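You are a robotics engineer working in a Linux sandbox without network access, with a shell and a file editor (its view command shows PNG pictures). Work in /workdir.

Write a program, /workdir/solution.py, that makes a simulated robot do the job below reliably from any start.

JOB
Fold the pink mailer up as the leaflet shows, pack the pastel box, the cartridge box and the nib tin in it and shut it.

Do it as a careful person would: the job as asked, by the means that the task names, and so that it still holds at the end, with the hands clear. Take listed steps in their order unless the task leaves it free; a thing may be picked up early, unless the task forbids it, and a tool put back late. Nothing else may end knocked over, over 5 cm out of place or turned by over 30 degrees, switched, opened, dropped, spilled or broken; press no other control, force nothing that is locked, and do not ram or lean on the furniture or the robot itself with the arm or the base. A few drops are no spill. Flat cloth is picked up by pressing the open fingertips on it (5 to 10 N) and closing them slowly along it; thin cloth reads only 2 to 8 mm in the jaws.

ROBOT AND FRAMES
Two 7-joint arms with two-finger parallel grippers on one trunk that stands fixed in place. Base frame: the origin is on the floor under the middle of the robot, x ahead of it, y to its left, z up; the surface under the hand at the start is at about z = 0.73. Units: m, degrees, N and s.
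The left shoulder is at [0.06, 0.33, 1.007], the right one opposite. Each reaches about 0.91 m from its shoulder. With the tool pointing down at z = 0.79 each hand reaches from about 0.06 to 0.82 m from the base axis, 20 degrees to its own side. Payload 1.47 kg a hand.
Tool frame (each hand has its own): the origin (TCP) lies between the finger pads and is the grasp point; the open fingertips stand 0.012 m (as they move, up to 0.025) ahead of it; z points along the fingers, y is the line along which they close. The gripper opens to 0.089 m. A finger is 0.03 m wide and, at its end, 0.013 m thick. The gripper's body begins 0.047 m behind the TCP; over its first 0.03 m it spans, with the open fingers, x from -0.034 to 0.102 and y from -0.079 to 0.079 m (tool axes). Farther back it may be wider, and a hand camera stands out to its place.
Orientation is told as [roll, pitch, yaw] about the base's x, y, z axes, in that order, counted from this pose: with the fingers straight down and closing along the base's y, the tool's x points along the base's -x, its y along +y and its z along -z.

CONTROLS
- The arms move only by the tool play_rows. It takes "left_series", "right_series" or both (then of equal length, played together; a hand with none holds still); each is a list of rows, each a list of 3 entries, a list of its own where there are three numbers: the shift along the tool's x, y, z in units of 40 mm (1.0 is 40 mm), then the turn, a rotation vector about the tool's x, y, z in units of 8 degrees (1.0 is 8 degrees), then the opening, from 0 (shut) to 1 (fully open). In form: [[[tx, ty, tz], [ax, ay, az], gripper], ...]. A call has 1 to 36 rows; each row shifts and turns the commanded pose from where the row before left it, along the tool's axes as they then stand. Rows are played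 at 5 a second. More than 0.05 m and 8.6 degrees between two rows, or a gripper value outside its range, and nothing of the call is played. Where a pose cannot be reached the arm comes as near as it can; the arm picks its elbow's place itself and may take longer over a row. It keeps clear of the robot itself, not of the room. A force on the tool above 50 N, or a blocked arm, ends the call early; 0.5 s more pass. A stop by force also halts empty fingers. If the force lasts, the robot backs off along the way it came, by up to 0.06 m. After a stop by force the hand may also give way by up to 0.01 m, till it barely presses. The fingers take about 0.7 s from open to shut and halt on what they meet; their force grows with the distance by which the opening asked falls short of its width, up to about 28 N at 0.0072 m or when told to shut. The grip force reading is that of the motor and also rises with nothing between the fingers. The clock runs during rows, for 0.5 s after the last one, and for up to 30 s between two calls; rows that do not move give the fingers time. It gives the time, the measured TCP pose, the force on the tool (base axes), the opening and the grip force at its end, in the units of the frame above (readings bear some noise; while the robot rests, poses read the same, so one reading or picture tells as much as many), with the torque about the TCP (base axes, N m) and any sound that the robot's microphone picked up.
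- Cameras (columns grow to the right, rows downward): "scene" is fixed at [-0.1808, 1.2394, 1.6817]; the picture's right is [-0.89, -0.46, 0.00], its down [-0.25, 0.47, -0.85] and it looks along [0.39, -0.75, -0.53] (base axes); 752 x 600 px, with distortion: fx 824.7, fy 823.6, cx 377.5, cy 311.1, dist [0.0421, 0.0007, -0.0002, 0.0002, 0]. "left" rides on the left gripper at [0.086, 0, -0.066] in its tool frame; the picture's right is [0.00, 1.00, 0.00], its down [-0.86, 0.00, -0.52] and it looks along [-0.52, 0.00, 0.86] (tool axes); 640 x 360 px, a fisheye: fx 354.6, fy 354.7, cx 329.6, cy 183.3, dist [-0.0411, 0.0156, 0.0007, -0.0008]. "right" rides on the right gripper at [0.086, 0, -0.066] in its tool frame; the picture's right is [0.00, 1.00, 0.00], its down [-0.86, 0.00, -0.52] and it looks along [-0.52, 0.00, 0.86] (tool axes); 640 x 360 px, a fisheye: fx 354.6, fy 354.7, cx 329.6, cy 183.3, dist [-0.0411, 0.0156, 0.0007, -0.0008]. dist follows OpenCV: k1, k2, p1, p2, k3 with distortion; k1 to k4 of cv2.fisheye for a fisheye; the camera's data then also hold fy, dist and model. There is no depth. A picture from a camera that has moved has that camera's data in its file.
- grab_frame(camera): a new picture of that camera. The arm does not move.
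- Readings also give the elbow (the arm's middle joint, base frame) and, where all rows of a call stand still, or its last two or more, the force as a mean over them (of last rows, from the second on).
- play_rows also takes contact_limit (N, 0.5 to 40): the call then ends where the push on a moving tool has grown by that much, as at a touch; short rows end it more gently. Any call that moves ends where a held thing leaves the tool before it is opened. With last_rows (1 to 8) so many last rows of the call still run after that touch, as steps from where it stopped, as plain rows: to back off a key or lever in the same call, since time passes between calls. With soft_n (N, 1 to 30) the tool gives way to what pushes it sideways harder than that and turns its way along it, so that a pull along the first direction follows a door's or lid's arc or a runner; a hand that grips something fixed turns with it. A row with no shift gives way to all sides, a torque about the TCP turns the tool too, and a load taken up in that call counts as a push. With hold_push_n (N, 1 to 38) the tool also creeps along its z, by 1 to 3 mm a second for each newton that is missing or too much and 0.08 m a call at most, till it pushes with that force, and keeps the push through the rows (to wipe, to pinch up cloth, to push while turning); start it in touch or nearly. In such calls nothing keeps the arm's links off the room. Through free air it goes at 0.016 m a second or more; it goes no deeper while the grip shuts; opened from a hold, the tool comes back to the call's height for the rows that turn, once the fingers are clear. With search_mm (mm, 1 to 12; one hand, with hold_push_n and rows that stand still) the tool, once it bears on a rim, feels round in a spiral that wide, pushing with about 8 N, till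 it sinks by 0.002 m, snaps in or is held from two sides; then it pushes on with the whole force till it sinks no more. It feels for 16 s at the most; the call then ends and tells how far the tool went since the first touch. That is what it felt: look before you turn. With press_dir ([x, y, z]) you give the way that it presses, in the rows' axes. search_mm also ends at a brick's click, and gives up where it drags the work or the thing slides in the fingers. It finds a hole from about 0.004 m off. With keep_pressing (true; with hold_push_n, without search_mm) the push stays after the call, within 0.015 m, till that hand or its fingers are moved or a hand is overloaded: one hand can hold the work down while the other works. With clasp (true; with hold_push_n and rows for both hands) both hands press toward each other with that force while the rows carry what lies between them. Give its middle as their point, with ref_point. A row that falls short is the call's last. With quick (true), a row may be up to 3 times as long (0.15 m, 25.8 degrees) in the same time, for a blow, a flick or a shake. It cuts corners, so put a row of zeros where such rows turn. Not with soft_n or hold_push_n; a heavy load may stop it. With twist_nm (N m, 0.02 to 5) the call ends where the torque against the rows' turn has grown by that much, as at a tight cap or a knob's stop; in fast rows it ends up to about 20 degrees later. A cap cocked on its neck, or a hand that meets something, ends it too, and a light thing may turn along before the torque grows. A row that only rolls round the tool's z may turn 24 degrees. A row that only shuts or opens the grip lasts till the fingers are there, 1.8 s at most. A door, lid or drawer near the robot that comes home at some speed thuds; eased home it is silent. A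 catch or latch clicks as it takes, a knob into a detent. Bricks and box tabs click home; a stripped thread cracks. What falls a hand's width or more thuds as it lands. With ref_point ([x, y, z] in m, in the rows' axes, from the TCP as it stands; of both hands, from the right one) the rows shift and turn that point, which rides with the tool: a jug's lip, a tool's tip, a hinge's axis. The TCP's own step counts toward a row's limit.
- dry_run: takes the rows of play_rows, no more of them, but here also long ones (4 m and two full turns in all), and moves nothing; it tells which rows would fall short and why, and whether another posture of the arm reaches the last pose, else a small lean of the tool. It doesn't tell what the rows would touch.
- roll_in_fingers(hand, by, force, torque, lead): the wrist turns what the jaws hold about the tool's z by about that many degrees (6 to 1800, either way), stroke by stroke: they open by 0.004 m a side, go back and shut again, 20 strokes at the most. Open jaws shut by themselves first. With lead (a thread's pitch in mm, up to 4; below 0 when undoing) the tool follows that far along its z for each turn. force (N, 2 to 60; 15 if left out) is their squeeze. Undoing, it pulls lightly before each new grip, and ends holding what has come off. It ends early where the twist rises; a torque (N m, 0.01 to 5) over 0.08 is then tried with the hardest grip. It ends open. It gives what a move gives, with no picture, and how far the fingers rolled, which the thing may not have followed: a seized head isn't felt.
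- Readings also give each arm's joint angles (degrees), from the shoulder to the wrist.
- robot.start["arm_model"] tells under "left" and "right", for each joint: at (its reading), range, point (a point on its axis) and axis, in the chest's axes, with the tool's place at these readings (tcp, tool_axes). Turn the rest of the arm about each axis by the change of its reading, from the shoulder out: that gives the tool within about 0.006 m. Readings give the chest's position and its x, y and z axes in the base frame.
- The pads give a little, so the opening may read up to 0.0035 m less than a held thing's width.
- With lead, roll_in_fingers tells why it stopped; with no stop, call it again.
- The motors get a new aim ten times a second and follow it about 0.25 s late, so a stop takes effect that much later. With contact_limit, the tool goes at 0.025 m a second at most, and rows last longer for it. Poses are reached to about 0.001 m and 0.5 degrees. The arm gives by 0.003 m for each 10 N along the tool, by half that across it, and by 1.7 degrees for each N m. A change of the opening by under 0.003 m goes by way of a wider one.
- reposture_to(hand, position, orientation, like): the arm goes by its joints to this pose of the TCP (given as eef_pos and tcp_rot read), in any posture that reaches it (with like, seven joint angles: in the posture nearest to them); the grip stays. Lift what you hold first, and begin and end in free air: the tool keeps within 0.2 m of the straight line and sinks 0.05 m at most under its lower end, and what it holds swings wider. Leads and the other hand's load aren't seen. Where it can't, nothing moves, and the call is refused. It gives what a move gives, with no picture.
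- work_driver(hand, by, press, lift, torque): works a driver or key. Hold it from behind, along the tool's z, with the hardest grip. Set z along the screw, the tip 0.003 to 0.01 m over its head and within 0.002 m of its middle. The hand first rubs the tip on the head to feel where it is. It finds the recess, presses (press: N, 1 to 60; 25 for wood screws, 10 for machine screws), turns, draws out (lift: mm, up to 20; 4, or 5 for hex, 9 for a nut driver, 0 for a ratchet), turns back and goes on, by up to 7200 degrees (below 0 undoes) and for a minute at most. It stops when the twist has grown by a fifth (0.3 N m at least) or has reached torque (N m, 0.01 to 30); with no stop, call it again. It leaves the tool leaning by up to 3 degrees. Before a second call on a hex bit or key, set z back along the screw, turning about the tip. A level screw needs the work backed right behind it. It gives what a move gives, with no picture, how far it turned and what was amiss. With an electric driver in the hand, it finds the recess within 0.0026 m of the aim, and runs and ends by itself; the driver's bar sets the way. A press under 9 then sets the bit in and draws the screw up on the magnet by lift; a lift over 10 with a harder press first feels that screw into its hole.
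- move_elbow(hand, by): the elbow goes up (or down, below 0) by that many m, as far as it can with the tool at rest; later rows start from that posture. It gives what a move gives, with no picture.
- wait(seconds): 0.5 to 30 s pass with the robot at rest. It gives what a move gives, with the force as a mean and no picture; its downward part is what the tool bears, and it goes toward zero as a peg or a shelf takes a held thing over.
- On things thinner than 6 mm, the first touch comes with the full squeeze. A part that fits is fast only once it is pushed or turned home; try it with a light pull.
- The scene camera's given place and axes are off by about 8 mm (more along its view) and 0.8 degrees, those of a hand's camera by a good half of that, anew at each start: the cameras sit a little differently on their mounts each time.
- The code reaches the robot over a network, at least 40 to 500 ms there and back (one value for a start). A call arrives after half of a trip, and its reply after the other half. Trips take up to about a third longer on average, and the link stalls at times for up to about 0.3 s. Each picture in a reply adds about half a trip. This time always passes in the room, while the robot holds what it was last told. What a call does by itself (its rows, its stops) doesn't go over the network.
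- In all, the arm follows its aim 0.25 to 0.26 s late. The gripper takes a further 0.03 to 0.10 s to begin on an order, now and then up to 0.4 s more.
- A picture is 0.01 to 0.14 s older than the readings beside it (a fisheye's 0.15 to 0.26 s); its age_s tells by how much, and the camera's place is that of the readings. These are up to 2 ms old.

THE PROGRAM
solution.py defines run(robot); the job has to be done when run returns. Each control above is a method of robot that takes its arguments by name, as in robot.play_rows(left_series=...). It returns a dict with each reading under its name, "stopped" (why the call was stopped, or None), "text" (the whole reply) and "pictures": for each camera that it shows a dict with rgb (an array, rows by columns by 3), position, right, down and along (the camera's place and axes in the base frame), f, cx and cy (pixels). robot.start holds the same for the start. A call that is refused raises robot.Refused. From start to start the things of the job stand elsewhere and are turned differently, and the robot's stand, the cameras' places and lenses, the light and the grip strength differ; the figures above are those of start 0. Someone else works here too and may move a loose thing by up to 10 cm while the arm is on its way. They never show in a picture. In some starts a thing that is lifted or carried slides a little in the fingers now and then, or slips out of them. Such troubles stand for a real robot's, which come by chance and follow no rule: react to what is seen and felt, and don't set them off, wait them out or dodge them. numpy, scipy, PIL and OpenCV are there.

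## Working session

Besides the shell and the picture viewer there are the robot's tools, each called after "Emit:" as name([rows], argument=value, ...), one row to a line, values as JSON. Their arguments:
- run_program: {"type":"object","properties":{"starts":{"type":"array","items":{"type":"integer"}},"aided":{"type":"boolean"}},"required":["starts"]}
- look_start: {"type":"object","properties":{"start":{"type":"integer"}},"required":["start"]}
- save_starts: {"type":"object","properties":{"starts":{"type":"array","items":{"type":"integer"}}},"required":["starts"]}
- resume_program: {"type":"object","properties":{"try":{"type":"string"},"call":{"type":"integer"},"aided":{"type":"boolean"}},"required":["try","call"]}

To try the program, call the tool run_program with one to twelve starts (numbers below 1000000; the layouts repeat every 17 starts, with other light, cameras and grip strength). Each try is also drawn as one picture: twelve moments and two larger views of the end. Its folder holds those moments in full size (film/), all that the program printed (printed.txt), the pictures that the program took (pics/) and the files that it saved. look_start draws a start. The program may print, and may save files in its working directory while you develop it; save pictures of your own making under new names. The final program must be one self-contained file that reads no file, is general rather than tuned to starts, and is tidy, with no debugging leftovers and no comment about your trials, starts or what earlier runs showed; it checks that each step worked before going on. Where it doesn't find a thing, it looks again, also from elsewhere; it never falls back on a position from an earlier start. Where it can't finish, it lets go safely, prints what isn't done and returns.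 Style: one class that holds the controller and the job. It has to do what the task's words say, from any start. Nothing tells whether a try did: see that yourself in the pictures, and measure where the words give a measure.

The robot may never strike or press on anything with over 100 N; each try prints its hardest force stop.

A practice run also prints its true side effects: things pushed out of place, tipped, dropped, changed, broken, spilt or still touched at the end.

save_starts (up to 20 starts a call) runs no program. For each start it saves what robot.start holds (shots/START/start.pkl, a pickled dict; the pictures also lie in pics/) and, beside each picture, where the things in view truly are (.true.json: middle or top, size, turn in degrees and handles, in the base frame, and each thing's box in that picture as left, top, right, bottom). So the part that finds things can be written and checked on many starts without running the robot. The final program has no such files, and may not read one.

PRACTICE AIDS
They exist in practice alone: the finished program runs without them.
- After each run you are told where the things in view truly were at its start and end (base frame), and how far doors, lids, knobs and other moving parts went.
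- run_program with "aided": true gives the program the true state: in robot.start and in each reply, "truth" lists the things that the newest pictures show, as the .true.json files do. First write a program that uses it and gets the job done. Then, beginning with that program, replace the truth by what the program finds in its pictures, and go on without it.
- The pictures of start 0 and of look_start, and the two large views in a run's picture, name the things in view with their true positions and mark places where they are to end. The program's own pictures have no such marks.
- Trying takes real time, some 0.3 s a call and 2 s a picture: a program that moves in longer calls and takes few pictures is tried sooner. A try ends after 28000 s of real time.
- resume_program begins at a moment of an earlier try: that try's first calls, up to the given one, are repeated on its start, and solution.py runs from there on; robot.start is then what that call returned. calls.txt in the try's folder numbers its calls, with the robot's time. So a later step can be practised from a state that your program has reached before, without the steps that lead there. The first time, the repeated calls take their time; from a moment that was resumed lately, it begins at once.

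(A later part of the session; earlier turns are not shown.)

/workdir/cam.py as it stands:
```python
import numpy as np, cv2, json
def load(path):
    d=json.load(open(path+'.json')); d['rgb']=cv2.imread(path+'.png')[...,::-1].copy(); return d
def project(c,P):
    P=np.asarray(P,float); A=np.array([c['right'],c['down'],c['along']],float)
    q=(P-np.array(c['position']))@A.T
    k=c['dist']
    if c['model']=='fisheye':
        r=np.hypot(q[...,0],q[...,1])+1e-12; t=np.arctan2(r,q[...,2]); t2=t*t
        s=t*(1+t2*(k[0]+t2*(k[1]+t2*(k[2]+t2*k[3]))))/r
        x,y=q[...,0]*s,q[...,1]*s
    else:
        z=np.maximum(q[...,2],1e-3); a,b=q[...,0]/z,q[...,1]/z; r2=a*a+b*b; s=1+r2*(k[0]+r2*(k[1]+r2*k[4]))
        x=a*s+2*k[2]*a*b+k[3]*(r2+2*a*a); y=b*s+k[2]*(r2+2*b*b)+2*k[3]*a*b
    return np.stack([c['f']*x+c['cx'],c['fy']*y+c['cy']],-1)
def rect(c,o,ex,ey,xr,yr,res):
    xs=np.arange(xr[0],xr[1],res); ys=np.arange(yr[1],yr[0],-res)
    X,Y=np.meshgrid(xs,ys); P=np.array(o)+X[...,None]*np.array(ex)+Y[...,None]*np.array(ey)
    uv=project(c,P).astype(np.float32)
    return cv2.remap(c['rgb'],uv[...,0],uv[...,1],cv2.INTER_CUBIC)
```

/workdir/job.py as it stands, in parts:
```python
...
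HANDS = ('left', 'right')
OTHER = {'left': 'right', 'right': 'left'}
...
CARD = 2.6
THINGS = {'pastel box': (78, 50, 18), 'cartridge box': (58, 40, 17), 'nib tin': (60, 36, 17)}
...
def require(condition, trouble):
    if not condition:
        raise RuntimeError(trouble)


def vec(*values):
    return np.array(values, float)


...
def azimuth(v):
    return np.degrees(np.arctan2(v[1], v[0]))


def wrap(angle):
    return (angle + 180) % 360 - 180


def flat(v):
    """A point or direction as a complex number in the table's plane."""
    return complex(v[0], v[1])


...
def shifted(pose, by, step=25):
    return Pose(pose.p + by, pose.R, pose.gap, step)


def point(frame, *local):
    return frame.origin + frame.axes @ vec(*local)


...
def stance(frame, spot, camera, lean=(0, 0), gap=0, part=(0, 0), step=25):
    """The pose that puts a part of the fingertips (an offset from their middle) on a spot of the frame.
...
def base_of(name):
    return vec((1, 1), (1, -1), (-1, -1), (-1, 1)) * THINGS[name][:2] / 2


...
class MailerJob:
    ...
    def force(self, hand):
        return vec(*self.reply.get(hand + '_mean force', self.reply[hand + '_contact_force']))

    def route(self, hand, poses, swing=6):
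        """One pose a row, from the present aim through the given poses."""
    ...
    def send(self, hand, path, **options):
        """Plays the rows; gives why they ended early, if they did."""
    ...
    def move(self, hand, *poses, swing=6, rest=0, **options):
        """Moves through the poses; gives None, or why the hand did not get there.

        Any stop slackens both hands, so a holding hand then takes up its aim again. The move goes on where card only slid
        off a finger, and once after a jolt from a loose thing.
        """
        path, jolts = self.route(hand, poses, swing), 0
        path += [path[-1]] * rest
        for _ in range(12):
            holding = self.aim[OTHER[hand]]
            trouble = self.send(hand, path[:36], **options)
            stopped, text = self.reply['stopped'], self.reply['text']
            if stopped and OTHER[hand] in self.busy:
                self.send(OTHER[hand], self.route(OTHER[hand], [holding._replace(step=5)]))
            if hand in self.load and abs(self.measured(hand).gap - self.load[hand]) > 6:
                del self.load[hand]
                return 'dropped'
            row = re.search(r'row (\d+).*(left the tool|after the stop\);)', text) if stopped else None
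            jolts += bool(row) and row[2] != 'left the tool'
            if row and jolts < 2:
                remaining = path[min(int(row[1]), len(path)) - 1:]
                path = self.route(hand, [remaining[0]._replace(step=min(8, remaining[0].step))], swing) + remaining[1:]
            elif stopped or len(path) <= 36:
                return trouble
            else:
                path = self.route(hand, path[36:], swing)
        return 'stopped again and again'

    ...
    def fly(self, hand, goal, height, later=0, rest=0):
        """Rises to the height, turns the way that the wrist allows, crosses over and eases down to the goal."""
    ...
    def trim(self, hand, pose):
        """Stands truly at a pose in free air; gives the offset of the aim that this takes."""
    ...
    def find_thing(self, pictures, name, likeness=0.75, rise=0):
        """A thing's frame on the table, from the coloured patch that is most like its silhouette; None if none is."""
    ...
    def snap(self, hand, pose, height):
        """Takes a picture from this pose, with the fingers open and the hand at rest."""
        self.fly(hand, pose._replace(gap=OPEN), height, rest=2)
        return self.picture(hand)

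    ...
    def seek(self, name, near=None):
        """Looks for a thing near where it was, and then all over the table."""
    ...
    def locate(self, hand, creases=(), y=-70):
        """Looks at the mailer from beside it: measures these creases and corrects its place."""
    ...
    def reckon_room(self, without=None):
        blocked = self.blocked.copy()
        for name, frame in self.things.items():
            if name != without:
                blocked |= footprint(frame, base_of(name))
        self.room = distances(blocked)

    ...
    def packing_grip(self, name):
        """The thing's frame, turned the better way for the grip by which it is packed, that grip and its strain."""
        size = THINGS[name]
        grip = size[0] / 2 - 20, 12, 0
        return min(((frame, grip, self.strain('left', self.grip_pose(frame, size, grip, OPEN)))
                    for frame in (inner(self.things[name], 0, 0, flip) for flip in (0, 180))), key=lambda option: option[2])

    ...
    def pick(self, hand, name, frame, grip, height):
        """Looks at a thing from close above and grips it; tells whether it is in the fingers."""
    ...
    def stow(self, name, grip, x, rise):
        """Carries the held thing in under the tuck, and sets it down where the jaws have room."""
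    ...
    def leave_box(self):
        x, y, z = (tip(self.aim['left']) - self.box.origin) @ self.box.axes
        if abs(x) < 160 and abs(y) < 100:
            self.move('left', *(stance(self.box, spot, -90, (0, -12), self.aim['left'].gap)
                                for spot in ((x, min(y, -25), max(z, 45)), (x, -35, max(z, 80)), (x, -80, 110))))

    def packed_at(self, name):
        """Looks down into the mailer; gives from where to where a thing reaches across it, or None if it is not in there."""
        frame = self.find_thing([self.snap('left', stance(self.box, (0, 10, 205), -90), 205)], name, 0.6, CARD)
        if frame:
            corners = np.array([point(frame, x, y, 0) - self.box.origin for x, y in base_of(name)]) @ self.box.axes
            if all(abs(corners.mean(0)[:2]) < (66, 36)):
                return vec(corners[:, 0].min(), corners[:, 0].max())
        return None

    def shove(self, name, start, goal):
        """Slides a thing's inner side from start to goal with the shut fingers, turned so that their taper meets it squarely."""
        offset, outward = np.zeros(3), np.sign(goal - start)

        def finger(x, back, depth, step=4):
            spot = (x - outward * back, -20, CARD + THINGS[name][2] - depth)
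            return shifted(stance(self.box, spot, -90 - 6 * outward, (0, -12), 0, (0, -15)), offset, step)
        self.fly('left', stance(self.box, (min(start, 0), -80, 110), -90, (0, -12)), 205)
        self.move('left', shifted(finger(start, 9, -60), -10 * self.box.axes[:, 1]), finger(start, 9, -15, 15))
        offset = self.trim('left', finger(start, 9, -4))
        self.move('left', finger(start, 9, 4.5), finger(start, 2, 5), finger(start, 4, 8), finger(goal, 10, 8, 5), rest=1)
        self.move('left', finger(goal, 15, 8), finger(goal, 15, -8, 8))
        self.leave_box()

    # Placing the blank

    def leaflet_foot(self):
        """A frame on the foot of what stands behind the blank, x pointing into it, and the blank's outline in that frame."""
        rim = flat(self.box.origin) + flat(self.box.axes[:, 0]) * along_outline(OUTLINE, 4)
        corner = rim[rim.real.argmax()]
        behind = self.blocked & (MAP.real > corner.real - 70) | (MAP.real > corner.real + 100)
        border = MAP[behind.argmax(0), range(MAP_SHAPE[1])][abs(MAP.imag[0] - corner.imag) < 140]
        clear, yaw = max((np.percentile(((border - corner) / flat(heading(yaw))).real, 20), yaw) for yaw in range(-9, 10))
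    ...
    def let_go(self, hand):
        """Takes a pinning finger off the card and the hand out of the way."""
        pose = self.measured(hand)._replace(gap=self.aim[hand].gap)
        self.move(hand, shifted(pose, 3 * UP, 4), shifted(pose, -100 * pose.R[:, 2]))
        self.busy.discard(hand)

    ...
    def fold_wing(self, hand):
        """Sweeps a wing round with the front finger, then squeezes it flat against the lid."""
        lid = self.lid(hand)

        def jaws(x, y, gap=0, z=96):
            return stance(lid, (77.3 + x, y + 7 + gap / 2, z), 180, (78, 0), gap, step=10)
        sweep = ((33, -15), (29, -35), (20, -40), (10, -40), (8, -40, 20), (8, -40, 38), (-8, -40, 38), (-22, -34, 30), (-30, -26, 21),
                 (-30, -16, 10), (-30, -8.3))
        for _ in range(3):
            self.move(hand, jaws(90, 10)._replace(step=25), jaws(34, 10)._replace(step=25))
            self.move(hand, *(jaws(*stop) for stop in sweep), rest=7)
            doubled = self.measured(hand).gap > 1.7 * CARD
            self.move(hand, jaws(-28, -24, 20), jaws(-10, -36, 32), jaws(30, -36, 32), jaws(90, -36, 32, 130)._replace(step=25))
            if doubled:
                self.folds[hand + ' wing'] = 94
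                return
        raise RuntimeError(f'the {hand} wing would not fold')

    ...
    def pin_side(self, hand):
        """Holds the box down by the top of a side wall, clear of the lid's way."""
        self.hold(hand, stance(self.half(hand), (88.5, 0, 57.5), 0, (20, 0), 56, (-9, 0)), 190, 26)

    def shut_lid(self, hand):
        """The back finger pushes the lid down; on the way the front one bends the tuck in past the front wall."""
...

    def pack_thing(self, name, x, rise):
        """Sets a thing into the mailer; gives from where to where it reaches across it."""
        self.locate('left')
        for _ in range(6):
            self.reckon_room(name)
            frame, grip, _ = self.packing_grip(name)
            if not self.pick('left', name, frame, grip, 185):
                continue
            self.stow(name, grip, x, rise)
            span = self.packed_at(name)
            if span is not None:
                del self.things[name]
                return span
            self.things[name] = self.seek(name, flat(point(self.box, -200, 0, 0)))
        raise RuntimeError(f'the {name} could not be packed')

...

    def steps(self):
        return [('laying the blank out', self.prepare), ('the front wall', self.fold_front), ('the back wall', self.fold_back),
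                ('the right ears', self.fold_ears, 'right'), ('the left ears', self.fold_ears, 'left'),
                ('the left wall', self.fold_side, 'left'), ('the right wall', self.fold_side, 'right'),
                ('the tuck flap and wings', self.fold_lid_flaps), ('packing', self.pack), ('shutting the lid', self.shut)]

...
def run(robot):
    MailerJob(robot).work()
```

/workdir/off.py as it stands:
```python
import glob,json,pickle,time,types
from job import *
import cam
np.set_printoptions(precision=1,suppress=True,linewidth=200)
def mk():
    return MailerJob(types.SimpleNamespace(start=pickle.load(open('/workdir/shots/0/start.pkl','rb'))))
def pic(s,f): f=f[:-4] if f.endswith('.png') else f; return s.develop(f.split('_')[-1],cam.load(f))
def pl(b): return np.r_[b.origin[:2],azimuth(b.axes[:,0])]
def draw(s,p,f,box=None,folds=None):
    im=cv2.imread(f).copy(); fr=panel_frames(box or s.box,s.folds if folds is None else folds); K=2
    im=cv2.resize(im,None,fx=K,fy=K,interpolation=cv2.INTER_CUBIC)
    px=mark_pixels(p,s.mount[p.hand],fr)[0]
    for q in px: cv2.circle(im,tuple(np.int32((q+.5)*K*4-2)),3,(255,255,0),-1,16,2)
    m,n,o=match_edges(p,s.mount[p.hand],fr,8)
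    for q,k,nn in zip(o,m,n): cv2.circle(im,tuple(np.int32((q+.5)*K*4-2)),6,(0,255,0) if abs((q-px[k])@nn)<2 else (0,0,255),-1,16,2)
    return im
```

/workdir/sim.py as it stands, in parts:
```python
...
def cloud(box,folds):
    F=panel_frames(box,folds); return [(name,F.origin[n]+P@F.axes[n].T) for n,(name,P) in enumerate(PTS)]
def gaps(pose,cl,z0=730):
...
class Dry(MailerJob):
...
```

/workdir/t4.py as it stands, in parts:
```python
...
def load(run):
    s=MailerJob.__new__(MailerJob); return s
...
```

```bash
cd /workdir; cat >> off.py <<'E'
def picmap(run):
    F=sorted(f for f in glob.glob(run+'/pics/*.png') if '/000_' not in f)
    N=[int(l.split()[0]) for l in open(run+'/calls.txt') if 'grab_frame' in l]
    return dict(zip(N,F))
E
cat > t7.py <<'E'
from off import *
import sys,job_v6
from multiprocessing import Pool
def one(run):
    out=[]
    L=pickle.load(open(run+'/looks.pkl','rb')); M=picmap(run)
    s=mk(); o=job_v6.MailerJob(s.robot)
    byn={}
    for l in open(run+'/log.txt'):
        if l.startswith('THING') and 'survey' not in l:
            w=l.split(); byn.setdefault(int(w[1]),[]).append((w[2]+' '+w[3],w[4]))
    for l in L:
        for name,by in byn.get(l['n'],[]):
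            r=[]
            for j in (o,s):
                j.wood=l['wood']; j.mount=l['mount']; p=pic(j,M[l['n']])
                f=j.find_thing([p],name,*((0.6,CARD) if 'packed' in by else ()))
                t=l['truth'].get(name)
                r.append((round(float(j.debug),2),None if not(f and t) else np.r_[f.origin[:2]-1000*vec(*t['centre'][:2]),wrap(2*(azimuth(f.axes[:,0])-t['yaw']))/2].round(1).tolist()))
            if r[0]!=r[1]: out.append((run[-7:],l['n'],name,by[:9],*r))
    return out
if __name__=='__main__':
    with Pool(4) as P:
        for o in P.map(one,sorted(glob.glob('runs/12[89]_*'))):
            for l in o: print(*l)
E
time python3 t7.py; nproc
```

```text
start35 28 cartridge box park:748< (0.96, [-0.3, -1.5, 0.2]) (0.96, [-0.4, -1.5, 0.1])
start35 30 nib tin pick:706< (0.91, [-3.2, 0.9, 1.1]) (0.94, [-1.8, 0.7, 0.0])
start35 42 nib tin park:748< (0.9, [-0.8, 2.6, 0.7]) (0.93, [-0.2, 2.6, 0.9])
start35 348 pastel box packed_at (0.91, [2.3, 0.1, -0.4]) (0.91, [2.4, 0.0, 0.2])
start35 357 pastel box packed_at (0.86, [1.2, 0.7, 3.5]) (0.86, [1.2, 0.7, 3.6])
start35 361 cartridge box pick:706< (0.97, [-0.0, -0.3, -0.0]) (0.97, [0.0, -0.3, 0.1])
start35 384 cartridge box packed_at (0.93, [1.1, -0.8, -1.0]) (0.94, [1.1, -0.8, -1.1])
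start35 391 nib tin pick:706< (0.89, [-0.1, -3.4, -0.2]) (0.93, [-0.1, -3.3, 0.1])
start35 404 nib tin packed_at (0.82, [3.6, -0.2, -1.4]) (0.82, [3.6, -0.1, -1.4])
start36 17 cartridge box pick:706< (0.97, [0.7, -0.8, -0.8]) (0.97, [0.7, -0.8, -0.7])
start36 28 cartridge box park:748< (0.97, [0.4, -0.5, -0.4]) (0.97, [0.5, -0.5, -0.3])
start36 30 nib tin pick:706< (0.9, [0.3, -3.0, -0.3]) (0.93, [1.1, -2.9, -0.9])
start36 41 nib tin park:748< (0.89, [0.5, 2.6, -0.5]) (0.92, [0.5, 2.5, -0.8])
start36 342 cartridge box pick:706< (0.97, [0.2, -1.1, -0.3]) (0.97, [0.3, -1.1, -0.1])
start36 364 cartridge box packed_at (0.92, [2.9, -1.0, -1.2]) (0.93, [2.8, -1.0, -1.3])
start36 371 nib tin pick:706< (0.89, [0.7, -3.1, -0.6]) (0.93, [0.8, -3.1, -0.2])
start38 17 nib tin pick:706< (0.92, [-1.9, -0.5, -0.1]) (0.95, [-1.1, -1.3, 0.0])
start38 28 nib tin park:748< (0.9, [-1.4, 2.0, 0.3]) (0.93, [-1.9, 2.0, 0.2])
start38 314 pastel box pick:706< (0.97, [0.9, -0.8, -0.4]) (0.98, [0.8, -0.7, -0.9])
start38 329 pastel box packed_at (0.93, [0.8, 0.6, -0.4]) (0.94, [0.9, 0.9, -0.1])
start38 337 pastel box packed_at (0.92, [1.6, 1.2, 0.9]) (0.92, [1.6, 1.2, 1.2])
start38 366 cartridge box packed_at (0.91, [0.4, -0.6, -1.4]) (0.92, [0.4, -0.6, -1.4])
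start38 373 nib tin pick:706< (0.9, [-0.4, -3.1, 0.5]) (0.93, [-0.3, -3.1, 0.2])
start40 30 nib tin pick:706< (0.9, [1.4, -1.6, -0.2]) (0.93, [1.1, -1.2, 0.3])
start40 39 nib tin seek:609< (0.9, [-0.2, -1.6, -1.9]) (0.93, [-0.1, -0.2, 0.8])
start40 41 nib tin pick:706< (0.89, [0.1, -2.6, -0.0]) (0.94, [0.2, -1.0, -0.1])
start40 52 nib tin park:748< (0.89, [0.5, 1.9, 0.2]) (0.93, [0.8, 1.9, 0.2])
start40 352 pastel box packed_at (0.93, [3.7, 0.1, 1.1]) (0.93, [3.4, 0.3, 0.4])
start40 394 nib tin pick:706< (0.89, [0.9, -2.9, 0.4]) (0.92, [1.2, -2.9, 0.3])
start42 17 nib tin pick:706< (0.9, [2.7, 1.8, -0.1]) (0.91, [1.9, 1.8, 0.3])
start42 29 nib tin park:748< (0.91, [-0.8, 2.9, 0.8]) (0.93, [-0.5, 2.8, -0.3])
start43 28 nib tin pick:706< (0.91, [2.2, 0.6, -0.3]) (0.92, [1.7, 0.6, -0.6])
start43 39 nib tin park:748< (0.9, [-0.3, 2.4, 0.1]) (0.93, [-0.3, 2.4, 0.4])
start43 314 pastel box packed_at (0.88, [1.1, 1.0, 2.7]) (0.88, [1.1, 1.0, 2.8])
start43 340 cartridge box packed_at (0.83, [2.5, -1.3, -1.6]) (0.91, [2.3, -1.1, -2.4])
start43 344 nib tin pick:706< (0.9, [0.4, -2.4, 0.6]) (0.93, [0.2, -2.3, 0.1])
start41 43 nib tin pick:709< (0.9, [1.9, 1.6, 0.0]) (0.91, [1.5, 1.9, 0.1])
start41 54 nib tin park:751< (0.89, [-0.4, 2.4, 1.3]) (0.93, [-0.3, 2.2, 0.6])
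start41 331 pastel box packed_at (0.89, [1.8, 0.9, 3.1]) (0.9, [1.8, 0.9, 3.1])
start41 358 cartridge box packed_at (0.87, [1.6, -0.6, -1.6]) (0.94, [1.5, -0.6, -1.3])
start41 364 nib tin pick:709< (0.89, [0.9, -2.9, -0.2]) (0.93, [0.2, -2.9, -0.1])
start44 15 nib tin pick:709< (0.91, [-4.4, -0.7, -0.0]) (0.93, [-4.3, -0.4, 0.0])
start44 26 nib tin park:751< (0.9, [-0.8, 4.1, -0.2]) (0.94, [-0.3, 4.0, 0.2])
start44 300 pastel box packed_at (0.93, [2.2, 0.3, 0.3]) (0.93, [2.2, 0.4, 0.2])
start44 309 pastel box packed_at (0.94, [0.2, 0.9, 2.2]) (0.94, [0.2, 1.0, 2.2])
start44 354 nib tin pick:709< (0.89, [0.1, -3.9, -0.2]) (0.92, [0.4, -3.9, -0.2])
start45 15 nib tin pick:709< (0.91, [-0.7, -3.4, -0.5]) (0.93, [-0.5, -2.9, -0.6])
start45 26 nib tin park:751< (0.91, [-1.4, 4.0, 1.0]) (0.93, [-1.3, 4.0, 1.1])
start45 350 cartridge box packed_at (0.89, [1.8, -0.6, -2.2]) (0.9, [1.9, -0.6, -2.3])
start45 356 nib tin pick:709< (0.9, [-0.4, -2.0, -0.1]) (0.93, [0.0, -2.0, -0.1])
start46 28 nib tin pick:709< (0.9, [-2.0, 2.7, 1.3]) (0.94, [-1.7, 3.0, 0.7])
start46 40 nib tin park:751< (0.91, [-1.1, 3.3, 0.1]) (0.94, [-0.2, 3.3, 0.7])
start46 323 cartridge box pick:709< (0.97, [-0.2, 0.0, -0.5]) (0.97, [-0.1, 0.1, -0.3])
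start46 359 nib tin pick:709< (0.9, [0.1, -2.8, 0.4]) (0.94, [0.8, -2.8, 0.4])
start47 29 nib tin pick:709< (0.9, [0.3, -2.8, 0.3]) (0.93, [0.5, -2.7, 0.1])
start47 42 nib tin park:751< (0.9, [-0.5, 1.4, -0.3]) (0.93, [0.2, 1.6, 0.6])
start47 316 pastel box pick:709< (0.91, [1.8, -2.3, 2.8]) (0.94, [2.2, -2.1, 1.9])
start47 359 cartridge box pick:709< (0.97, [0.5, 0.2, -0.5]) (0.97, [0.6, 0.1, -0.3])
start47 390 cartridge box packed_at (0.91, [1.2, -0.6, -2.9]) (0.91, [1.2, -0.6, -3.0])
start47 399 cartridge box packed_at (0.9, [1.4, -0.5, -2.9]) (0.91, [1.5, -0.2, -2.0])
start47 408 cartridge box packed_at (0.91, [1.9, -0.7, -2.6]) (0.91, [1.9, -0.6, -2.7])
start48 15 nib tin pick:709< (0.91, [-1.3, -1.3, 0.3]) (0.95, [0.4, -0.2, 0.3])
start48 26 nib tin park:751< (0.91, [0.0, 1.3, 0.1]) (0.93, [0.2, 1.3, 0.2])
start48 318 pastel box packed_at (0.9, [1.6, 0.5, 3.1]) (0.91, [1.6, 0.4, 3.2])
start48 344 cartridge box packed_at (0.83, [2.3, -0.6, -3.3]) (0.9, [2.3, -0.6, -3.3])
start48 348 nib tin pick:709< (0.89, [0.8, -2.4, 0.1]) (0.93, [1.1, -1.7, -0.2])
start49 16 nib tin pick:709< (0.91, [-1.4, -0.9, -0.3]) (0.94, [-1.6, -0.5, -0.1])
start49 305 pastel box packed_at (0.61, [10.0, -5.7, -42.6]) (0.63, [11.2, -7.3, -47.9])
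start49 313 pastel box seek:612< (0.92, [1.2, -1.8, 0.4]) (0.96, [1.1, -0.7, 0.5])
start49 378 cartridge box packed_at (0.87, [1.3, -0.3, -1.1]) (0.92, [1.5, -0.6, 0.5])
start49 384 nib tin pick:709< (0.91, [0.5, -2.4, 0.3]) (0.94, [0.4, -2.4, 0.0])
start59 27 nib tin park:751< (0.91, [-0.9, 2.8, 0.6]) (0.93, [-1.0, 2.3, -0.9])
start59 309 pastel box packed_at (0.9, [1.7, 1.9, 0.0]) (0.9, [1.8, 1.7, 0.4])
start59 318 pastel box packed_at (0.89, [1.6, 1.9, 1.5]) (0.9, [1.6, 1.9, 1.4])
start59 345 cartridge box packed_at (0.6, None) (0.92, [2.1, 0.5, -2.1])
2
real	0m30.831s
user	0m54.597s
sys	0m2.910s
```

```bash
cd /workdir; sed -n 60,90p sim.py; cat > t8.py <<'E'
from sim import *
F={'front wall':83,'back wall':87,'lid':-1,'tuck':57}
for h in HANDS: F.update({h+' outer wall':90,h+' wall top':83,h+' inner wall':97,h+' wing':93,h+' front ear':90,h+' back ear':90})
s=Dry(F); cl=cloud(s.box,F)
for x,o in ((23,-1),(-4,-1),(-5,1),(18,1)):
  for lean in (12,8):
    for y in (-20,-16,-12):
        p=stance(s.box,(x,y,12),-90-lean/2*o,(0,-lean),0,(0,-15)); g=gaps(p,cl); 
        print(x,lean,y,[(k,round(v,1)) for k,v in sorted(g.items(),key=lambda kv:kv[1])[:3]])
E
python3 t8.py
```

```text
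                if d<limit and not any(i in name for i in ignore) and d<best.get((c,part,name),(99,))[0]: best[c,part,name]=(d,(tip(p)-s.box.origin)@s.box.axes)
        for k,v in best.items(): print('  ',*k,'%.0f'%v[0],v[1])
        for h in HANDS:
            P=[p for c,hh,p in s.rec if hh==h]
            if P:
                W=[tip(p)-295*p.R[:,2]-SHOULDER[h] for p in P]
                T=[wrap(azimuth(s.upright(h,p,0).R[:,0])-azimuth(w)) for p,w in zip(P,W)]
                print('  ',h,'reach %.0f..%.0f twist %.0f..%.0f'%(min(np.hypot(*w[:2]) for w in W),max(np.hypot(*w[:2]) for w in W),min(T),max(T)))
        s.rec=[]
WALLS={'front wall':88,'back wall':88,'left front ear':-13,'right front ear':-13,'left back ear':-19,'right back ear':-6}
EARS={**WALLS,**{h+e:92 for h in HANDS for e in(' front ear',' back ear')}}
def side(h): return {h+' outer wall':90,h+' wall top':83,h+' inner wall':97}
BOTH={**EARS,**side('left'),**side('right')}
23 12 -20 [(('palm', 'right wing'), np.float64(3.7)), (('body', 'right wing'), np.float64(8.3)), (('block', 'tuck'), np.float64(10.5))]
23 12 -16 [(('palm', 'right wing'), np.float64(3.3)), (('body', 'right wing'), np.float64(7.9)), (('block', 'tuck'), np.float64(8.0))]
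23 12 -12 [(('palm', 'right wing'), np.float64(2.9)), (('block', 'tuck'), np.float64(5.6)), (('body', 'right wing'), np.float64(7.5))]
23 8 -20 [(('palm', 'right wing'), np.float64(2.3)), (('body', 'tuck'), np.float64(6.5)), (('body', 'right wing'), np.float64(6.6))]
23 8 -16 [(('palm', 'right wing'), np.float64(2.0)), (('body', 'tuck'), np.float64(2.5)), (('block', 'tuck'), np.float64(4.5))]
23 8 -12 [(('body', 'tuck'), np.float64(-1.4)), (('palm', 'right wing'), np.float64(1.7)), (('block', 'tuck'), np.float64(2.5))]
-4 12 -20 [(('block', 'tuck'), np.float64(10.4)), (('body', 'tuck'), np.float64(15.2)), (('wrist', 'tuck'), np.float64(17.4))]
-4 12 -16 [(('block', 'tuck'), np.float64(7.9)), (('body', 'tuck'), np.float64(11.3)), (('wrist', 'tuck'), np.float64(15.8))]
-4 12 -12 [(('block', 'tuck'), np.float64(5.5)), (('body', 'tuck'), np.float64(7.3)), (('wrist', 'tuck'), np.float64(15.0))]
-4 8 -20 [(('body', 'tuck'), np.float64(5.7)), (('block', 'tuck'), np.float64(6.9)), (('wrist', 'tuck'), np.float64(11.9))]
-4 8 -16 [(('body', 'tuck'), np.float64(1.7)), (('block', 'tuck'), np.float64(4.6)), (('wrist', 'tuck'), np.float64(11.3))]
-4 8 -12 [(('body', 'tuck'), np.float64(-2.2)), (('block', 'tuck'), np.float64(2.6)), (('wrist', 'tuck'), np.float64(10.8))]
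-5 12 -20 [(('block', 'tuck'), np.float64(10.5)), (('body', 'tuck'), np.float64(15.2)), (('wrist', 'tuck'), np.float64(17.4))]
-5 12 -16 [(('block', 'tuck'), np.float64(8.0)), (('body', 'tuck'), np.float64(11.3)), (('wrist', 'tuck'), np.float64(15.9))]
-5 12 -12 [(('block', 'tuck'), np.float64(5.6)), (('body', 'tuck'), np.float64(7.4)), (('wrist', 'tuck'), np.float64(15.0))]
-5 8 -20 [(('body', 'tuck'), np.float64(5.6)), (('block', 'tuck'), np.float64(6.9)), (('wrist', 'tuck'), np.float64(11.9))]
-5 8 -16 [(('body', 'tuck'), np.float64(1.7)), (('block', 'tuck'), np.float64(4.5)), (('wrist', 'tuck'), np.float64(11.3))]
-5 8 -12 [(('body', 'tuck'), np.float64(-2.2)), (('block', 'tuck'), np.float64(2.5)), (('wrist', 'tuck'), np.float64(10.8))]
18 12 -20 [(('palm', 'right wing'), np.float64(7.5)), (('body', 'right wing'), np.float64(8.3)), (('block', 'tuck'), np.float64(10.4))]
18 12 -16 [(('palm', 'right wing'), np.float64(4.3)), (('body', 'right wing'), np.float64(6.3)), (('block', 'tuck'), np.float64(7.9))]
18 12 -12 [(('palm', 'right wing'), np.float64(2.7)), (('block', 'tuck'), np.float64(5.5)), (('body', 'right wing'), np.float64(6.0))]
18 8 -20 [(('palm', 'right wing'), np.float64(3.6)), (('body', 'tuck'), np.float64(5.6)), (('block', 'tuck'), np.float64(6.9))]
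18 8 -16 [(('body', 'tuck'), np.float64(1.6)), (('palm', 'right wing'), np.float64(3.6)), (('block', 'tuck'), np.float64(4.6))]
18 8 -12 [(('body', 'tuck'), np.float64(-2.1)), (('block', 'tuck'), np.float64(2.6)), (('palm', 'right wing'), np.float64(3.9))]
```

```bash
cd /workdir; grep -h "shut:13\|shut:12" runs/12[89]*/log.txt runs/11[0-9]*/log.txt | grep "^SEE.* r " | grep -o " l=[0-9/]*" | tr '\n' ' '; echo; for s in 41 44 45 46 48 49; do grep "press:\|shut_lid:1208" runs/129_start$s/log.txt | grep shut_lid | tail -3 | cut -c1-130; done
python3 - <<'E'
s=open('job.py').read()
def rep(a,b,n=1):
    global s
    assert s.count(a)==n,(a,s.count(a)); s=s.replace(a,b)
a=s.index('    def packed_at(self, name):'); b=s.index('    # Placing the blank')
s=s[:a]+'''    def packed_at(self, name):
        """Looks down into the mailer; gives a thing's corners in the mailer's frame, or None if it is not in there."""
        for x, likeness in ((0, 0.78), (-45, 0.6)):
            frame = self.find_thing([self.snap('left', stance(self.box, (x, 10, 205), -90), 205)], name, likeness, CARD)
            if frame:
                corners = np.array([point(frame, x, y, 0) - self.box.origin for x, y in base_of(name)]) @ self.box.axes
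                return corners if all(abs(corners.mean(0)[:2]) < (66, 36)) else None
        return None

    def shove(self, name, y, start, goal):
        """Slides a thing's inner side from start to goal with the shut fingers, turned so that their taper meets it squarely."""
        offset, outward = np.zeros(3), np.sign(goal - start)

        def finger(x, back, depth, step=4):
            spot = (x - outward * back, np.clip(y - 18, -24, -16), CARD + THINGS[name][2] - depth)
            return shifted(stance(self.box, spot, -90 - 6 * outward, (0, -12), 0, (0, -15)), offset, step)
        self.fly('left', stance(self.box, (min(start, 0), -80, 110), -90, (0, -12)), 205)
        self.move('left', shifted(finger(start, 12, -60), -10 * self.box.axes[:, 1]), finger(start, 12, -15, 15))
        offset = self.trim('left', finger(start, 12, -4))
        self.move('left', finger(start, 12, 4.5), finger(start, 6, 5), finger(start, 8, 8), finger(goal, 13, 8), rest=1)
        self.move('left', finger(goal, 17, 8), finger(goal, 17, -8, 8))
        self.leave_box()

'''+s[b:]
a=s.index('    def pack_thing(self'); b=s.index('    def steps(self)')
s=s[:a]+'''    def steady_box(self):
        """Makes sure that the right hand holds the mailer down, and that its place is known."""
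        if 'right' in self.busy and self.force('right')[2] < 12:
            self.let_go('right')
        if 'right' not in self.busy:
            self.locate('right')
            self.pin_side('right')
            self.locate('left')

    def pack_thing(self, name, x, rise):
        """Sets a thing into the mailer; gives its corners there."""
        for _ in range(6):
            self.steady_box()
            self.reckon_room(name)
            frame, grip, _ = self.packing_grip(name)
            if not self.pick('left', name, frame, grip, 185):
                continue
            self.stow(name, grip, x, rise)
            corners = self.packed_at(name)
            if corners is not None:
                del self.things[name]
                return corners
            self.things[name] = self.seek(name, flat(point(self.box, -200, 0, 0)))
        raise RuntimeError(f'the {name} could not be packed')

    def pack_aside(self, name, entry, goal):
        """Packs a thing and slides it outward, but not under a wing's way; gives where its inner side is then."""
        corners, outward = self.pack_thing(name, entry, 0.5), np.sign(goal)
        for _ in range(4):
            near, far = outward * np.sort(outward * corners[:, 0])[[0, -1]]
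            if abs(goal - near) < 3.5 or abs(far) > 68:
                break
            self.steady_box()
            self.shove(name, corners[:, 1].mean(), near, goal)
            corners = self.packed_at(name)
            require(corners is not None, f'the {name} is no longer to be seen in the mailer')
        return near

    def pack(self):
        sides = self.pack_aside('pastel box', -14, -17.5), self.pack_aside('nib tin', 24, 30.5)
        require(sides[1] - sides[0] > THINGS['cartridge box'][1] + 1, 'there is no room for the cartridge box')
        self.pack_thing('cartridge box', np.mean(sides), 13.5)

    def shut(self):
        for _ in range(3):
            self.steady_box()
            self.shut_lid('left')
            self.let_go('right')
            self.locate('right', ['lid'])
            if self.folds['lid'] > 60:
                break
        require(self.folds['lid'] > 80, 'the lid would not stay shut')

'''+s[b:]
rep('''                self.send(OTHER[hand], self.route(OTHER[hand], [holding._replace(step=5)]))''','''                self.send(OTHER[hand], self.route(OTHER[hand], [self.aim[OTHER[hand]]] * 5 + [holding._replace(step=4)]))''')
rep("for stop in sweep), rest=7)","for stop in sweep), rest=6)")
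open('job.py','w').write(s)
E
```

```text
 l=77/77  l=78/78  l=41/26  l=39/21  l=50/21  l=19/21  l=47/45  l=77/76  l=106/91  l=107/91  l=77/76  l=76/76  l=106/91  l=75/63  l=119/  l=48/45  l=89/56  l=83/ 
  397 l t=891 press:437<shut_lid:1208 tip=[-24.6 -33.   61.4] err=[0.3 2.1 2.6] F=[-0.4 -0.1  3.5] gap=62.5 q=[49, 39, -3, 87, 7, 
  398 l t=892 press:437<shut_lid:1208 tip=[-24.3 -32.8  60.7] err=[0.6 2.2 3.6] F=[-0.6  0.5  5.4] gap=62.9 q=[49, 39, -3, 87, 7, 
  399 l t=893 press:437<shut_lid:1208 tip=[-24.3 -31.4  59.9] err=[0.4 3.5 3.8] F=[-0.9  1.1  6.4] gap=62.9 q=[49, 39, -3, 87, 7, 
  405 l t=888 press:437<shut_lid:1208 tip=[-24.3 -32.5  59.9] err=[0.4 2.5 4.2] F=[-0.3  0.8  6. ] gap=63.0 q=[12, 36, 39, 101, -2
  406 l t=889 press:437<shut_lid:1208 tip=[-24.3 -32.2  59.8] err=[0.4 2.8 4.9] F=[-0.1  1.   5.9] gap=63.0 q=[12, 36, 38, 101, -2
  407 l t=890 press:437<shut_lid:1208 tip=[-24.3 -32.   59.4] err=[0.4 2.9 5.3] F=[-0.1  1.5  7.3] gap=63.2 q=[12, 36, 38, 102, -2
  432 l t=943 press:437<shut_lid:1208 tip=[-24.5 -31.8  59.8] err=[0.3 3.2 3.5] F=[-0.5  1.1  6.3] gap=63.3 q=[5, 32, 38, 107, -21
  433 l t=944 press:437<shut_lid:1208 tip=[-24.5 -31.8  59.8] err=[0.3 3.2 4.2] F=[-0.8  0.9  6.2] gap=63.3 q=[5, 32, 38, 107, -21
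  434 l t=946 press:437<shut_lid:1208 tip=[-24.6 -31.6  59.4] err=[0.2 3.4 4.5] F=[0.4 1.7 7.1] gap=63.3 q=[5, 32, 38, 107, -21, 5
```

```bash
cd /workdir; for s in 41 46 48 44 45; do echo $s; grep "shut_lid:120[78]\|shut_lid:121" runs/129_start$s/log.txt | tail -n +3| cut -c1-120; done; grep -h "shut:13\|shut:12" runs/12[89]*/log.txt | grep "^SEE.* r " | cut -c1-140
```

```text
41
  407 l t=943 shut_lid:1207<shut:1350 tip=[-23.9 -28.6  69.6] err=[0.7 6.2 7.3] F=[-1.2  4.2  9.4] gap=64.2 q=[3, 32, 40
  409 l t=944 shut_lid:1212<shut:1350 tip=[-24.6 -36.8  68.1] err=[0.2 1.7 1.1] F=[0.7 2.  2.5] gap=62.9 q=[6, 25, 38, 1
  411 l t=946 shut_lid:1212<shut:1350 tip=[-24.  -39.   62.1] err=[0.7 1.5 3. ] F=[-1.7 -0.9  5.1] gap=62.9 q=[12, 20, 3
  413 l t=948 shut_lid:1212<shut:1350 tip=[-24.5 -27.5  58.7] err=[0.3 0.7 3.7] F=[-1.5 -1.   5.7] gap=64.1 q=[12, 22, 3
  415 l t=950 shut_lid:1212<shut:1350 tip=[-24.5 -21.5  57.2] err=[ 0.3 -1.   2.2] F=[-2.4 -4.4  6.8] gap=64.1 q=[12, 23
!  417 left shut_lid:1213<shut:1350 stopped in row 3 (left hand): the held thing left the tool; the commanded pose is no
  417 l t=951 shut_lid:1213<shut:1350 tip=[-24.1 -25.9  59.6] err=[0. 0. 0.] F=[-0.3 -0.3  2.1] gap=62.4 q=[12, 22, 31, 
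  418 r t=952 shut_lid:1213<shut:1350 tip=[97.4 -0.8 52.8] err=[-1.6  4.5 11.2] F=[ 0.7 -0.8 21.4] gap=57.9 q=[11, 14, 9
  419 l t=954 shut_lid:1213<shut:1350 tip=[-24.4 -30.7 117.1] err=[ 0.4  1.2 -0.8] F=[ 0.3 -0.8  0. ] gap=61.5 q=[9, 14,
  421 l t=955 shut_lid:1213<shut:1350 tip=[-24.2 -32.2 136.7] err=[ 0.6 -0.3 -0.7] F=[-0.2 -0.9  0.3] gap=61.5 q=[8, 12,
46
  399 l t=880 shut_lid:1207<shut:1350 tip=[-23.9 -29.2  70.1] err=[0.7 5.7 7.9] F=[-1.3  3.6  8.5] gap=63.3 q=[31, 39, 1
  401 l t=882 shut_lid:1212<shut:1350 tip=[-23.5 -37.1  68.8] err=[1.3 1.6 2. ] F=[0.8 0.  0.8] gap=62.0 q=[35, 33, 16, 
  403 l t=884 shut_lid:1212<shut:1350 tip=[-22.4 -40.7  62.6] err=[ 2.3 -0.   3.8] F=[-0.4 -0.5  3.8] gap=62.0 q=[42, 29
  405 l t=885 shut_lid:1212<shut:1350 tip=[-22.1 -29.6  59.5] err=[ 2.6 -1.2  4.6] F=[-2.3 -3.   4.1] gap=63.9 q=[40, 30
  407 l t=886 shut_lid:1212<shut:1350 tip=[-22.1 -23.3  58.2] err=[ 2.5 -2.7  3.4] F=[ 0.  -4.1  3.3] gap=63.6 q=[40, 31
!  409 left shut_lid:1213<shut:1350 stopped in row 3 (left hand): the held thing left the tool; the commanded pose is no
  409 l t=888 shut_lid:1213<shut:1350 tip=[-23.2 -25.9  60.1] err=[0. 0. 0.] F=[-0.4 -0.6  2.7] gap=62.3 q=[40, 31, 12, 
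  410 r t=890 shut_lid:1213<shut:1350 tip=[99.9 -1.1 51.1] err=[1.3 4.7 9.8] F=[ 4.  -2.9 21.3] gap=54.7 q=[-1, 10, 7, 1
  411 l t=891 shut_lid:1213<shut:1350 tip=[-24.8 -32.5  98.5] err=[ 0.1 -0.7  0. ] F=[0.6 1.  0.5] gap=61.8 q=[40, 26, 1
  413 l t=892 shut_lid:1213<shut:1350 tip=[-23.3 -31.4 138.1] err=[1.5 0.5 0.6] F=[ 0.4 -0.6 -0.3] gap=61.7 q=[40, 23, 1
48
  392 l t=987 shut_lid:1207<shut:1350 tip=[-24.4 -23.3  67.3] err=[ 0.2 10.8  5.1] F=[-0.1  4.3  9.3] gap=63.9 q=[21, 35
  394 l t=989 shut_lid:1212<shut:1350 tip=[-25.3 -32.9  66.1] err=[-0.6  5.  -1. ] F=[0.7 2.2 3.2] gap=62.8 q=[25, 28, 2
  396 l t=991 shut_lid:1212<shut:1350 tip=[-25.5 -35.4  60.3] err=[-0.8  4.5  1.1] F=[-1.2 -0.4  5.2] gap=62.8 q=[30, 25
  398 l t=994 shut_lid:1212<shut:1350 tip=[-25.5 -24.   57.5] err=[-0.8  3.8  2. ] F=[-3.7 -1.4  8.2] gap=65.4 q=[30, 26
  400 l t=996 shut_lid:1212<shut:1350 tip=[-25.2 -19.6  56.1] err=[-0.6  0.5  0.6] F=[-2.4 -5.5  7. ] gap=65.6 q=[29, 27
!  402 left shut_lid:1213<shut:1350 stopped in row 4 (left hand): the held thing left the tool; the commanded pose is no
  402 l t=998 shut_lid:1213<shut:1350 tip=[-24.9 -22.5  58.5] err=[0. 0. 0.] F=[0.1 0.6 1.7] gap=62.8 q=[30, 26, 18, 114
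  403 r t=1000 shut_lid:1213<shut:1350 tip=[100.3  -0.3  51.6] err=[ 0.5  6.5 12.5] F=[ 1.9 -0.7 22.9] gap=59.2 q=[5, 12
  404 l t=1001 shut_lid:1213<shut:1350 tip=[-25.3 -31.   97.2] err=[-0.6  1.  -1.3] F=[ 0.2 -0.8  0. ] gap=62.1 q=[28, 2
  406 l t=1003 shut_lid:1213<shut:1350 tip=[-22.8 -31.9 136.2] err=[ 2.   0.1 -1.3] F=[1.1 0.2 0.1] gap=62.1 q=[28, 18, 
44
  394 l t=888 shut_lid:1207<shut:1350 tip=[-24.3 -32.8  64.1] err=[0.6 2.3 2.1] F=[-0.1  0.3  3.9] gap=62.5 q=[49, 39, -
  396 l t=889 press:437<shut_lid:1208 tip=[-24.3 -32.7  63.3] err=[0.5 2.4 2.9] F=[0.8 0.3 4.1] gap=62.5 q=[49, 39, -3, 
  397 l t=891 press:437<shut_lid:1208 tip=[-24.6 -33.   61.4] err=[0.3 2.1 2.6] F=[-0.4 -0.1  3.5] gap=62.5 q=[49, 39, -
  398 l t=892 press:437<shut_lid:1208 tip=[-24.3 -32.8  60.7] err=[0.6 2.2 3.6] F=[-0.6  0.5  5.4] gap=62.9 q=[49, 39, -
  399 l t=893 press:437<shut_lid:1208 tip=[-24.3 -31.4  59.9] err=[0.4 3.5 3.8] F=[-0.9  1.1  6.4] gap=62.9 q=[49, 39, -
  400 l t=895 shut_lid:1212<shut:1350 tip=[-26.2 -35.   66.1] err=[-1.4  2.  -0.7] F=[0.  0.3 0.3] gap=62.3 q=[52, 35, -
  402 l t=896 shut_lid:1212<shut:1350 tip=[-24.6 -41.   62.7] err=[ 0.1  0.3 -0.5] F=[-0.8 -0.3  0. ] gap=62.3 q=[64, 30
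  404 l t=898 shut_lid:1212<shut:1350 tip=[-24.7 -31.3  54.7] err=[0.  0.9 0.1] F=[-0.4  0.2  0.4] gap=62.3 q=[63, 32, -
  406 l t=900 shut_lid:1212<shut:1350 tip=[-25.3 -21.3  54.5] err=[-0.5 -0.7 -0.2] F=[-0.3 -2.3  1. ] gap=63.0 q=[62, 32
  408 l t=902 shut_lid:1213<shut:1350 tip=[-25.6 -32.   77.8] err=[-0.9 -0.  -1.3] F=[-0.2 -0.4 -0.1] gap=62.6 q=[63, 29
  410 l t=903 shut_lid:1213<shut:1350 tip=[-25.  -32.  136.4] err=[-0.3  0.  -1.2] F=[-0.9 -0.2 -0.3] gap=62.6 q=[64, 24
45
  400 l t=883 shut_lid:1207<shut:1350 tip=[-24.4 -33.3  64.9] err=[0.5 1.8 3. ] F=[-0.1 -0.   4.1] gap=62.2 q=[12, 36, 3
  402 l t=884 press:437<shut_lid:1208 tip=[-24.4 -33.6  62.4] err=[0.5 1.5 2.1] F=[ 0.  -0.   3.4] gap=62.2 q=[12, 36, 3
  403 l t=886 press:437<shut_lid:1208 tip=[-24.3 -34.   60.9] err=[0.6 1.1 2.4] F=[ 1.7 -0.1  3.4] gap=62.2 q=[12, 36, 3
  404 l t=887 press:437<shut_lid:1208 tip=[-24.5 -33.1  60.5] err=[0.3 1.9 3.7] F=[1.2 0.4 5.2] gap=63.0 q=[12, 36, 39, 
  405 l t=888 press:437<shut_lid:1208 tip=[-24.3 -32.5  59.9] err=[0.4 2.5 4.2] F=[-0.3  0.8  6. ] gap=63.0 q=[12, 36, 3
  406 l t=889 press:437<shut_lid:1208 tip=[-24.3 -32.2  59.8] err=[0.4 2.8 4.9] F=[-0.1  1.   5.9] gap=63.0 q=[12, 36, 3
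  407 l t=890 press:437<shut_lid:1208 tip=[-24.3 -32.   59.4] err=[0.4 2.9 5.3] F=[-0.1  1.5  7.3] gap=63.2 q=[12, 36, 3
  408 l t=892 shut_lid:1212<shut:1350 tip=[-25.5 -35.2  68.3] err=[-0.6 -0.   1.3] F=[-0.1 -0.   0.3] gap=62.3 q=[12, 36
  410 l t=893 shut_lid:1212<shut:1350 tip=[-25.1 -41.6  67.3] err=[-0.4  0.4 -0.3] F=[-0.3  0.2 -0.6] gap=62.3 q=[20, 23
  412 l t=895 shut_lid:1212<shut:1350 tip=[-25.9 -35.9  55. ] err=[-1.2  0.2  0.4] F=[-0.6  0.7  0.5] gap=62.3 q=[21, 25
  414 l t=896 shut_lid:1212<shut:1350 tip=[-25.2 -21.6  55.9] err=[-0.5 -1.   1.2] F=[ 0.  -1.8  1.9] gap=63.0 q=[21, 27
  416 l t=897 shut_lid:1212<shut:1350 tip=[-25.3 -21.4  55.8] err=[-0.5 -0.8  1.1] F=[-0.7 -1.9  2.3] gap=63.0 q=[21, 27
  418 l t=899 shut_lid:1213<shut:1350 tip=[-26.6 -31.5  80.6] err=[-1.8  0.4  1.7] F=[ 0.7 -0.2  0.5] gap=61.7 q=[19, 23
  420 l t=900 shut_lid:1213<shut:1350 tip=[-25.4 -32.4 137.8] err=[-0.7 -0.5  0.4] F=[-0.1  0.4  0.4] gap=61.7 q=[17, 16
SEE 450 r shut:1349 [ 475.8 -129.5  -86.5] err [ 0.8 -0.2 -0.5] q=0.93/0.3 fw=89/91 bw=91/91 l=77/77 t=89/101 rfe=93/ rbe=85/ row=90/ rwt=83
SEE 433 r shut:1349 [476.3 -27.1 -92.5] err [ 0.7 -0.7 -0.6] q=0.94/0.3 fw=88/90 bw=91/91 l=78/78 t=88/100 rfe=92/ rbe=84/ row=89/ rwt=82/84
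SEE 439 r shut:1349 [482.3 -22.1 -83.6] err [ 0.6 57.  -0.5] q=0.71/2.3 fw=89/82 bw=91/82 l=41/26 t=86/55 rfe=94/ rbe=86/ row=90/ rwt=83/80 
SEE 458 r shut:1349 [497.4 -10.2 -83.8] err [-0.3 53.   0.3] q=0.68/13.6 fw=89/82 bw=88/84 l=39/21 t=90/55 rfe=95/ rbe=85/ row=92/ rwt=83/78
SEE 460 r shut:1349 [461.2  -8.8 -98.6] err [ -5.4  17.1 -14.4] q=0.55/0.8 fw=82/82 bw=76/84 l=50/21 t=92/55 rfe=97/ rbe=71/ row=85/ rwt=83/
SEE 462 r shut:1349 [444.3 -16.4 -84.8] err [ 0.5 -0.5 -0.6] q=0.94/0.4 fw=82/82 bw=85/84 l=19/21 t=99/55 rfe=95/ rbe=84/ row=91/ rwt=83/78 
SEE 400 r shut:1349 [ 492.7 -131.   -88. ] err [-0.  -0.4 -0.1] q=0.95/0.3 fw=91/91 bw=91/91 l=47/45 t=80/66 rfe=94/ rbe=84/ row=89/ rwt=82/
SEE 425 r shut:1352 [495.5 -23.5 -89.2] err [ 0.5  0.6 -0.3] q=0.96/0.3 fw=89/91 bw=91/91 l=77/76 t=88/101 rfe=94/ rbe=85/ row=90/ rwt=82/83
SEE 414 r shut:1352 [ 486.5 -132.3  -85.8] err [0.4 0.3 0.1] q=0.97/0.3 fw=88/89 bw=89/91 l=106/91 t=88/88 rfe=94/ rbe=84/ row=89/ rwt=82/81
SEE 424 r shut:1352 [464.9 -83.9 -89.9] err [ 0.9 -0.1  0.1] q=0.96/0.3 fw=89/89 bw=89/91 l=107/91 t=88/88 rfe=90/ rbe=84/ row=89/ rwt=83/79
SEE 417 r shut:1352 [ 485.8 -127.2  -90. ] err [ 0.7 -0.1 -0.4] q=0.95/0.3 fw=89/91 bw=91/91 l=77/76 t=89/101 rfe=95/ rbe=84/ row=90/ rwt=82
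SEE 410 r shut:1352 [493.  -81.3 -91.1] err [ 0.3 -0.8 -0.7] q=0.94/0.3 fw=90/91 bw=91/91 l=76/76 t=89/101 rfe=93/ rbe=83/ row=90/ rwt=82/82
SEE 451 r shut:1352 [492.2 -21.4 -92.4] err [-0.1 -0.8 -0.5] q=0.96/0.3 fw=89/89 bw=89/91 l=106/91 t=88/88 rfe=93/ rbe=83/ row=89/ rwt=83/79
```

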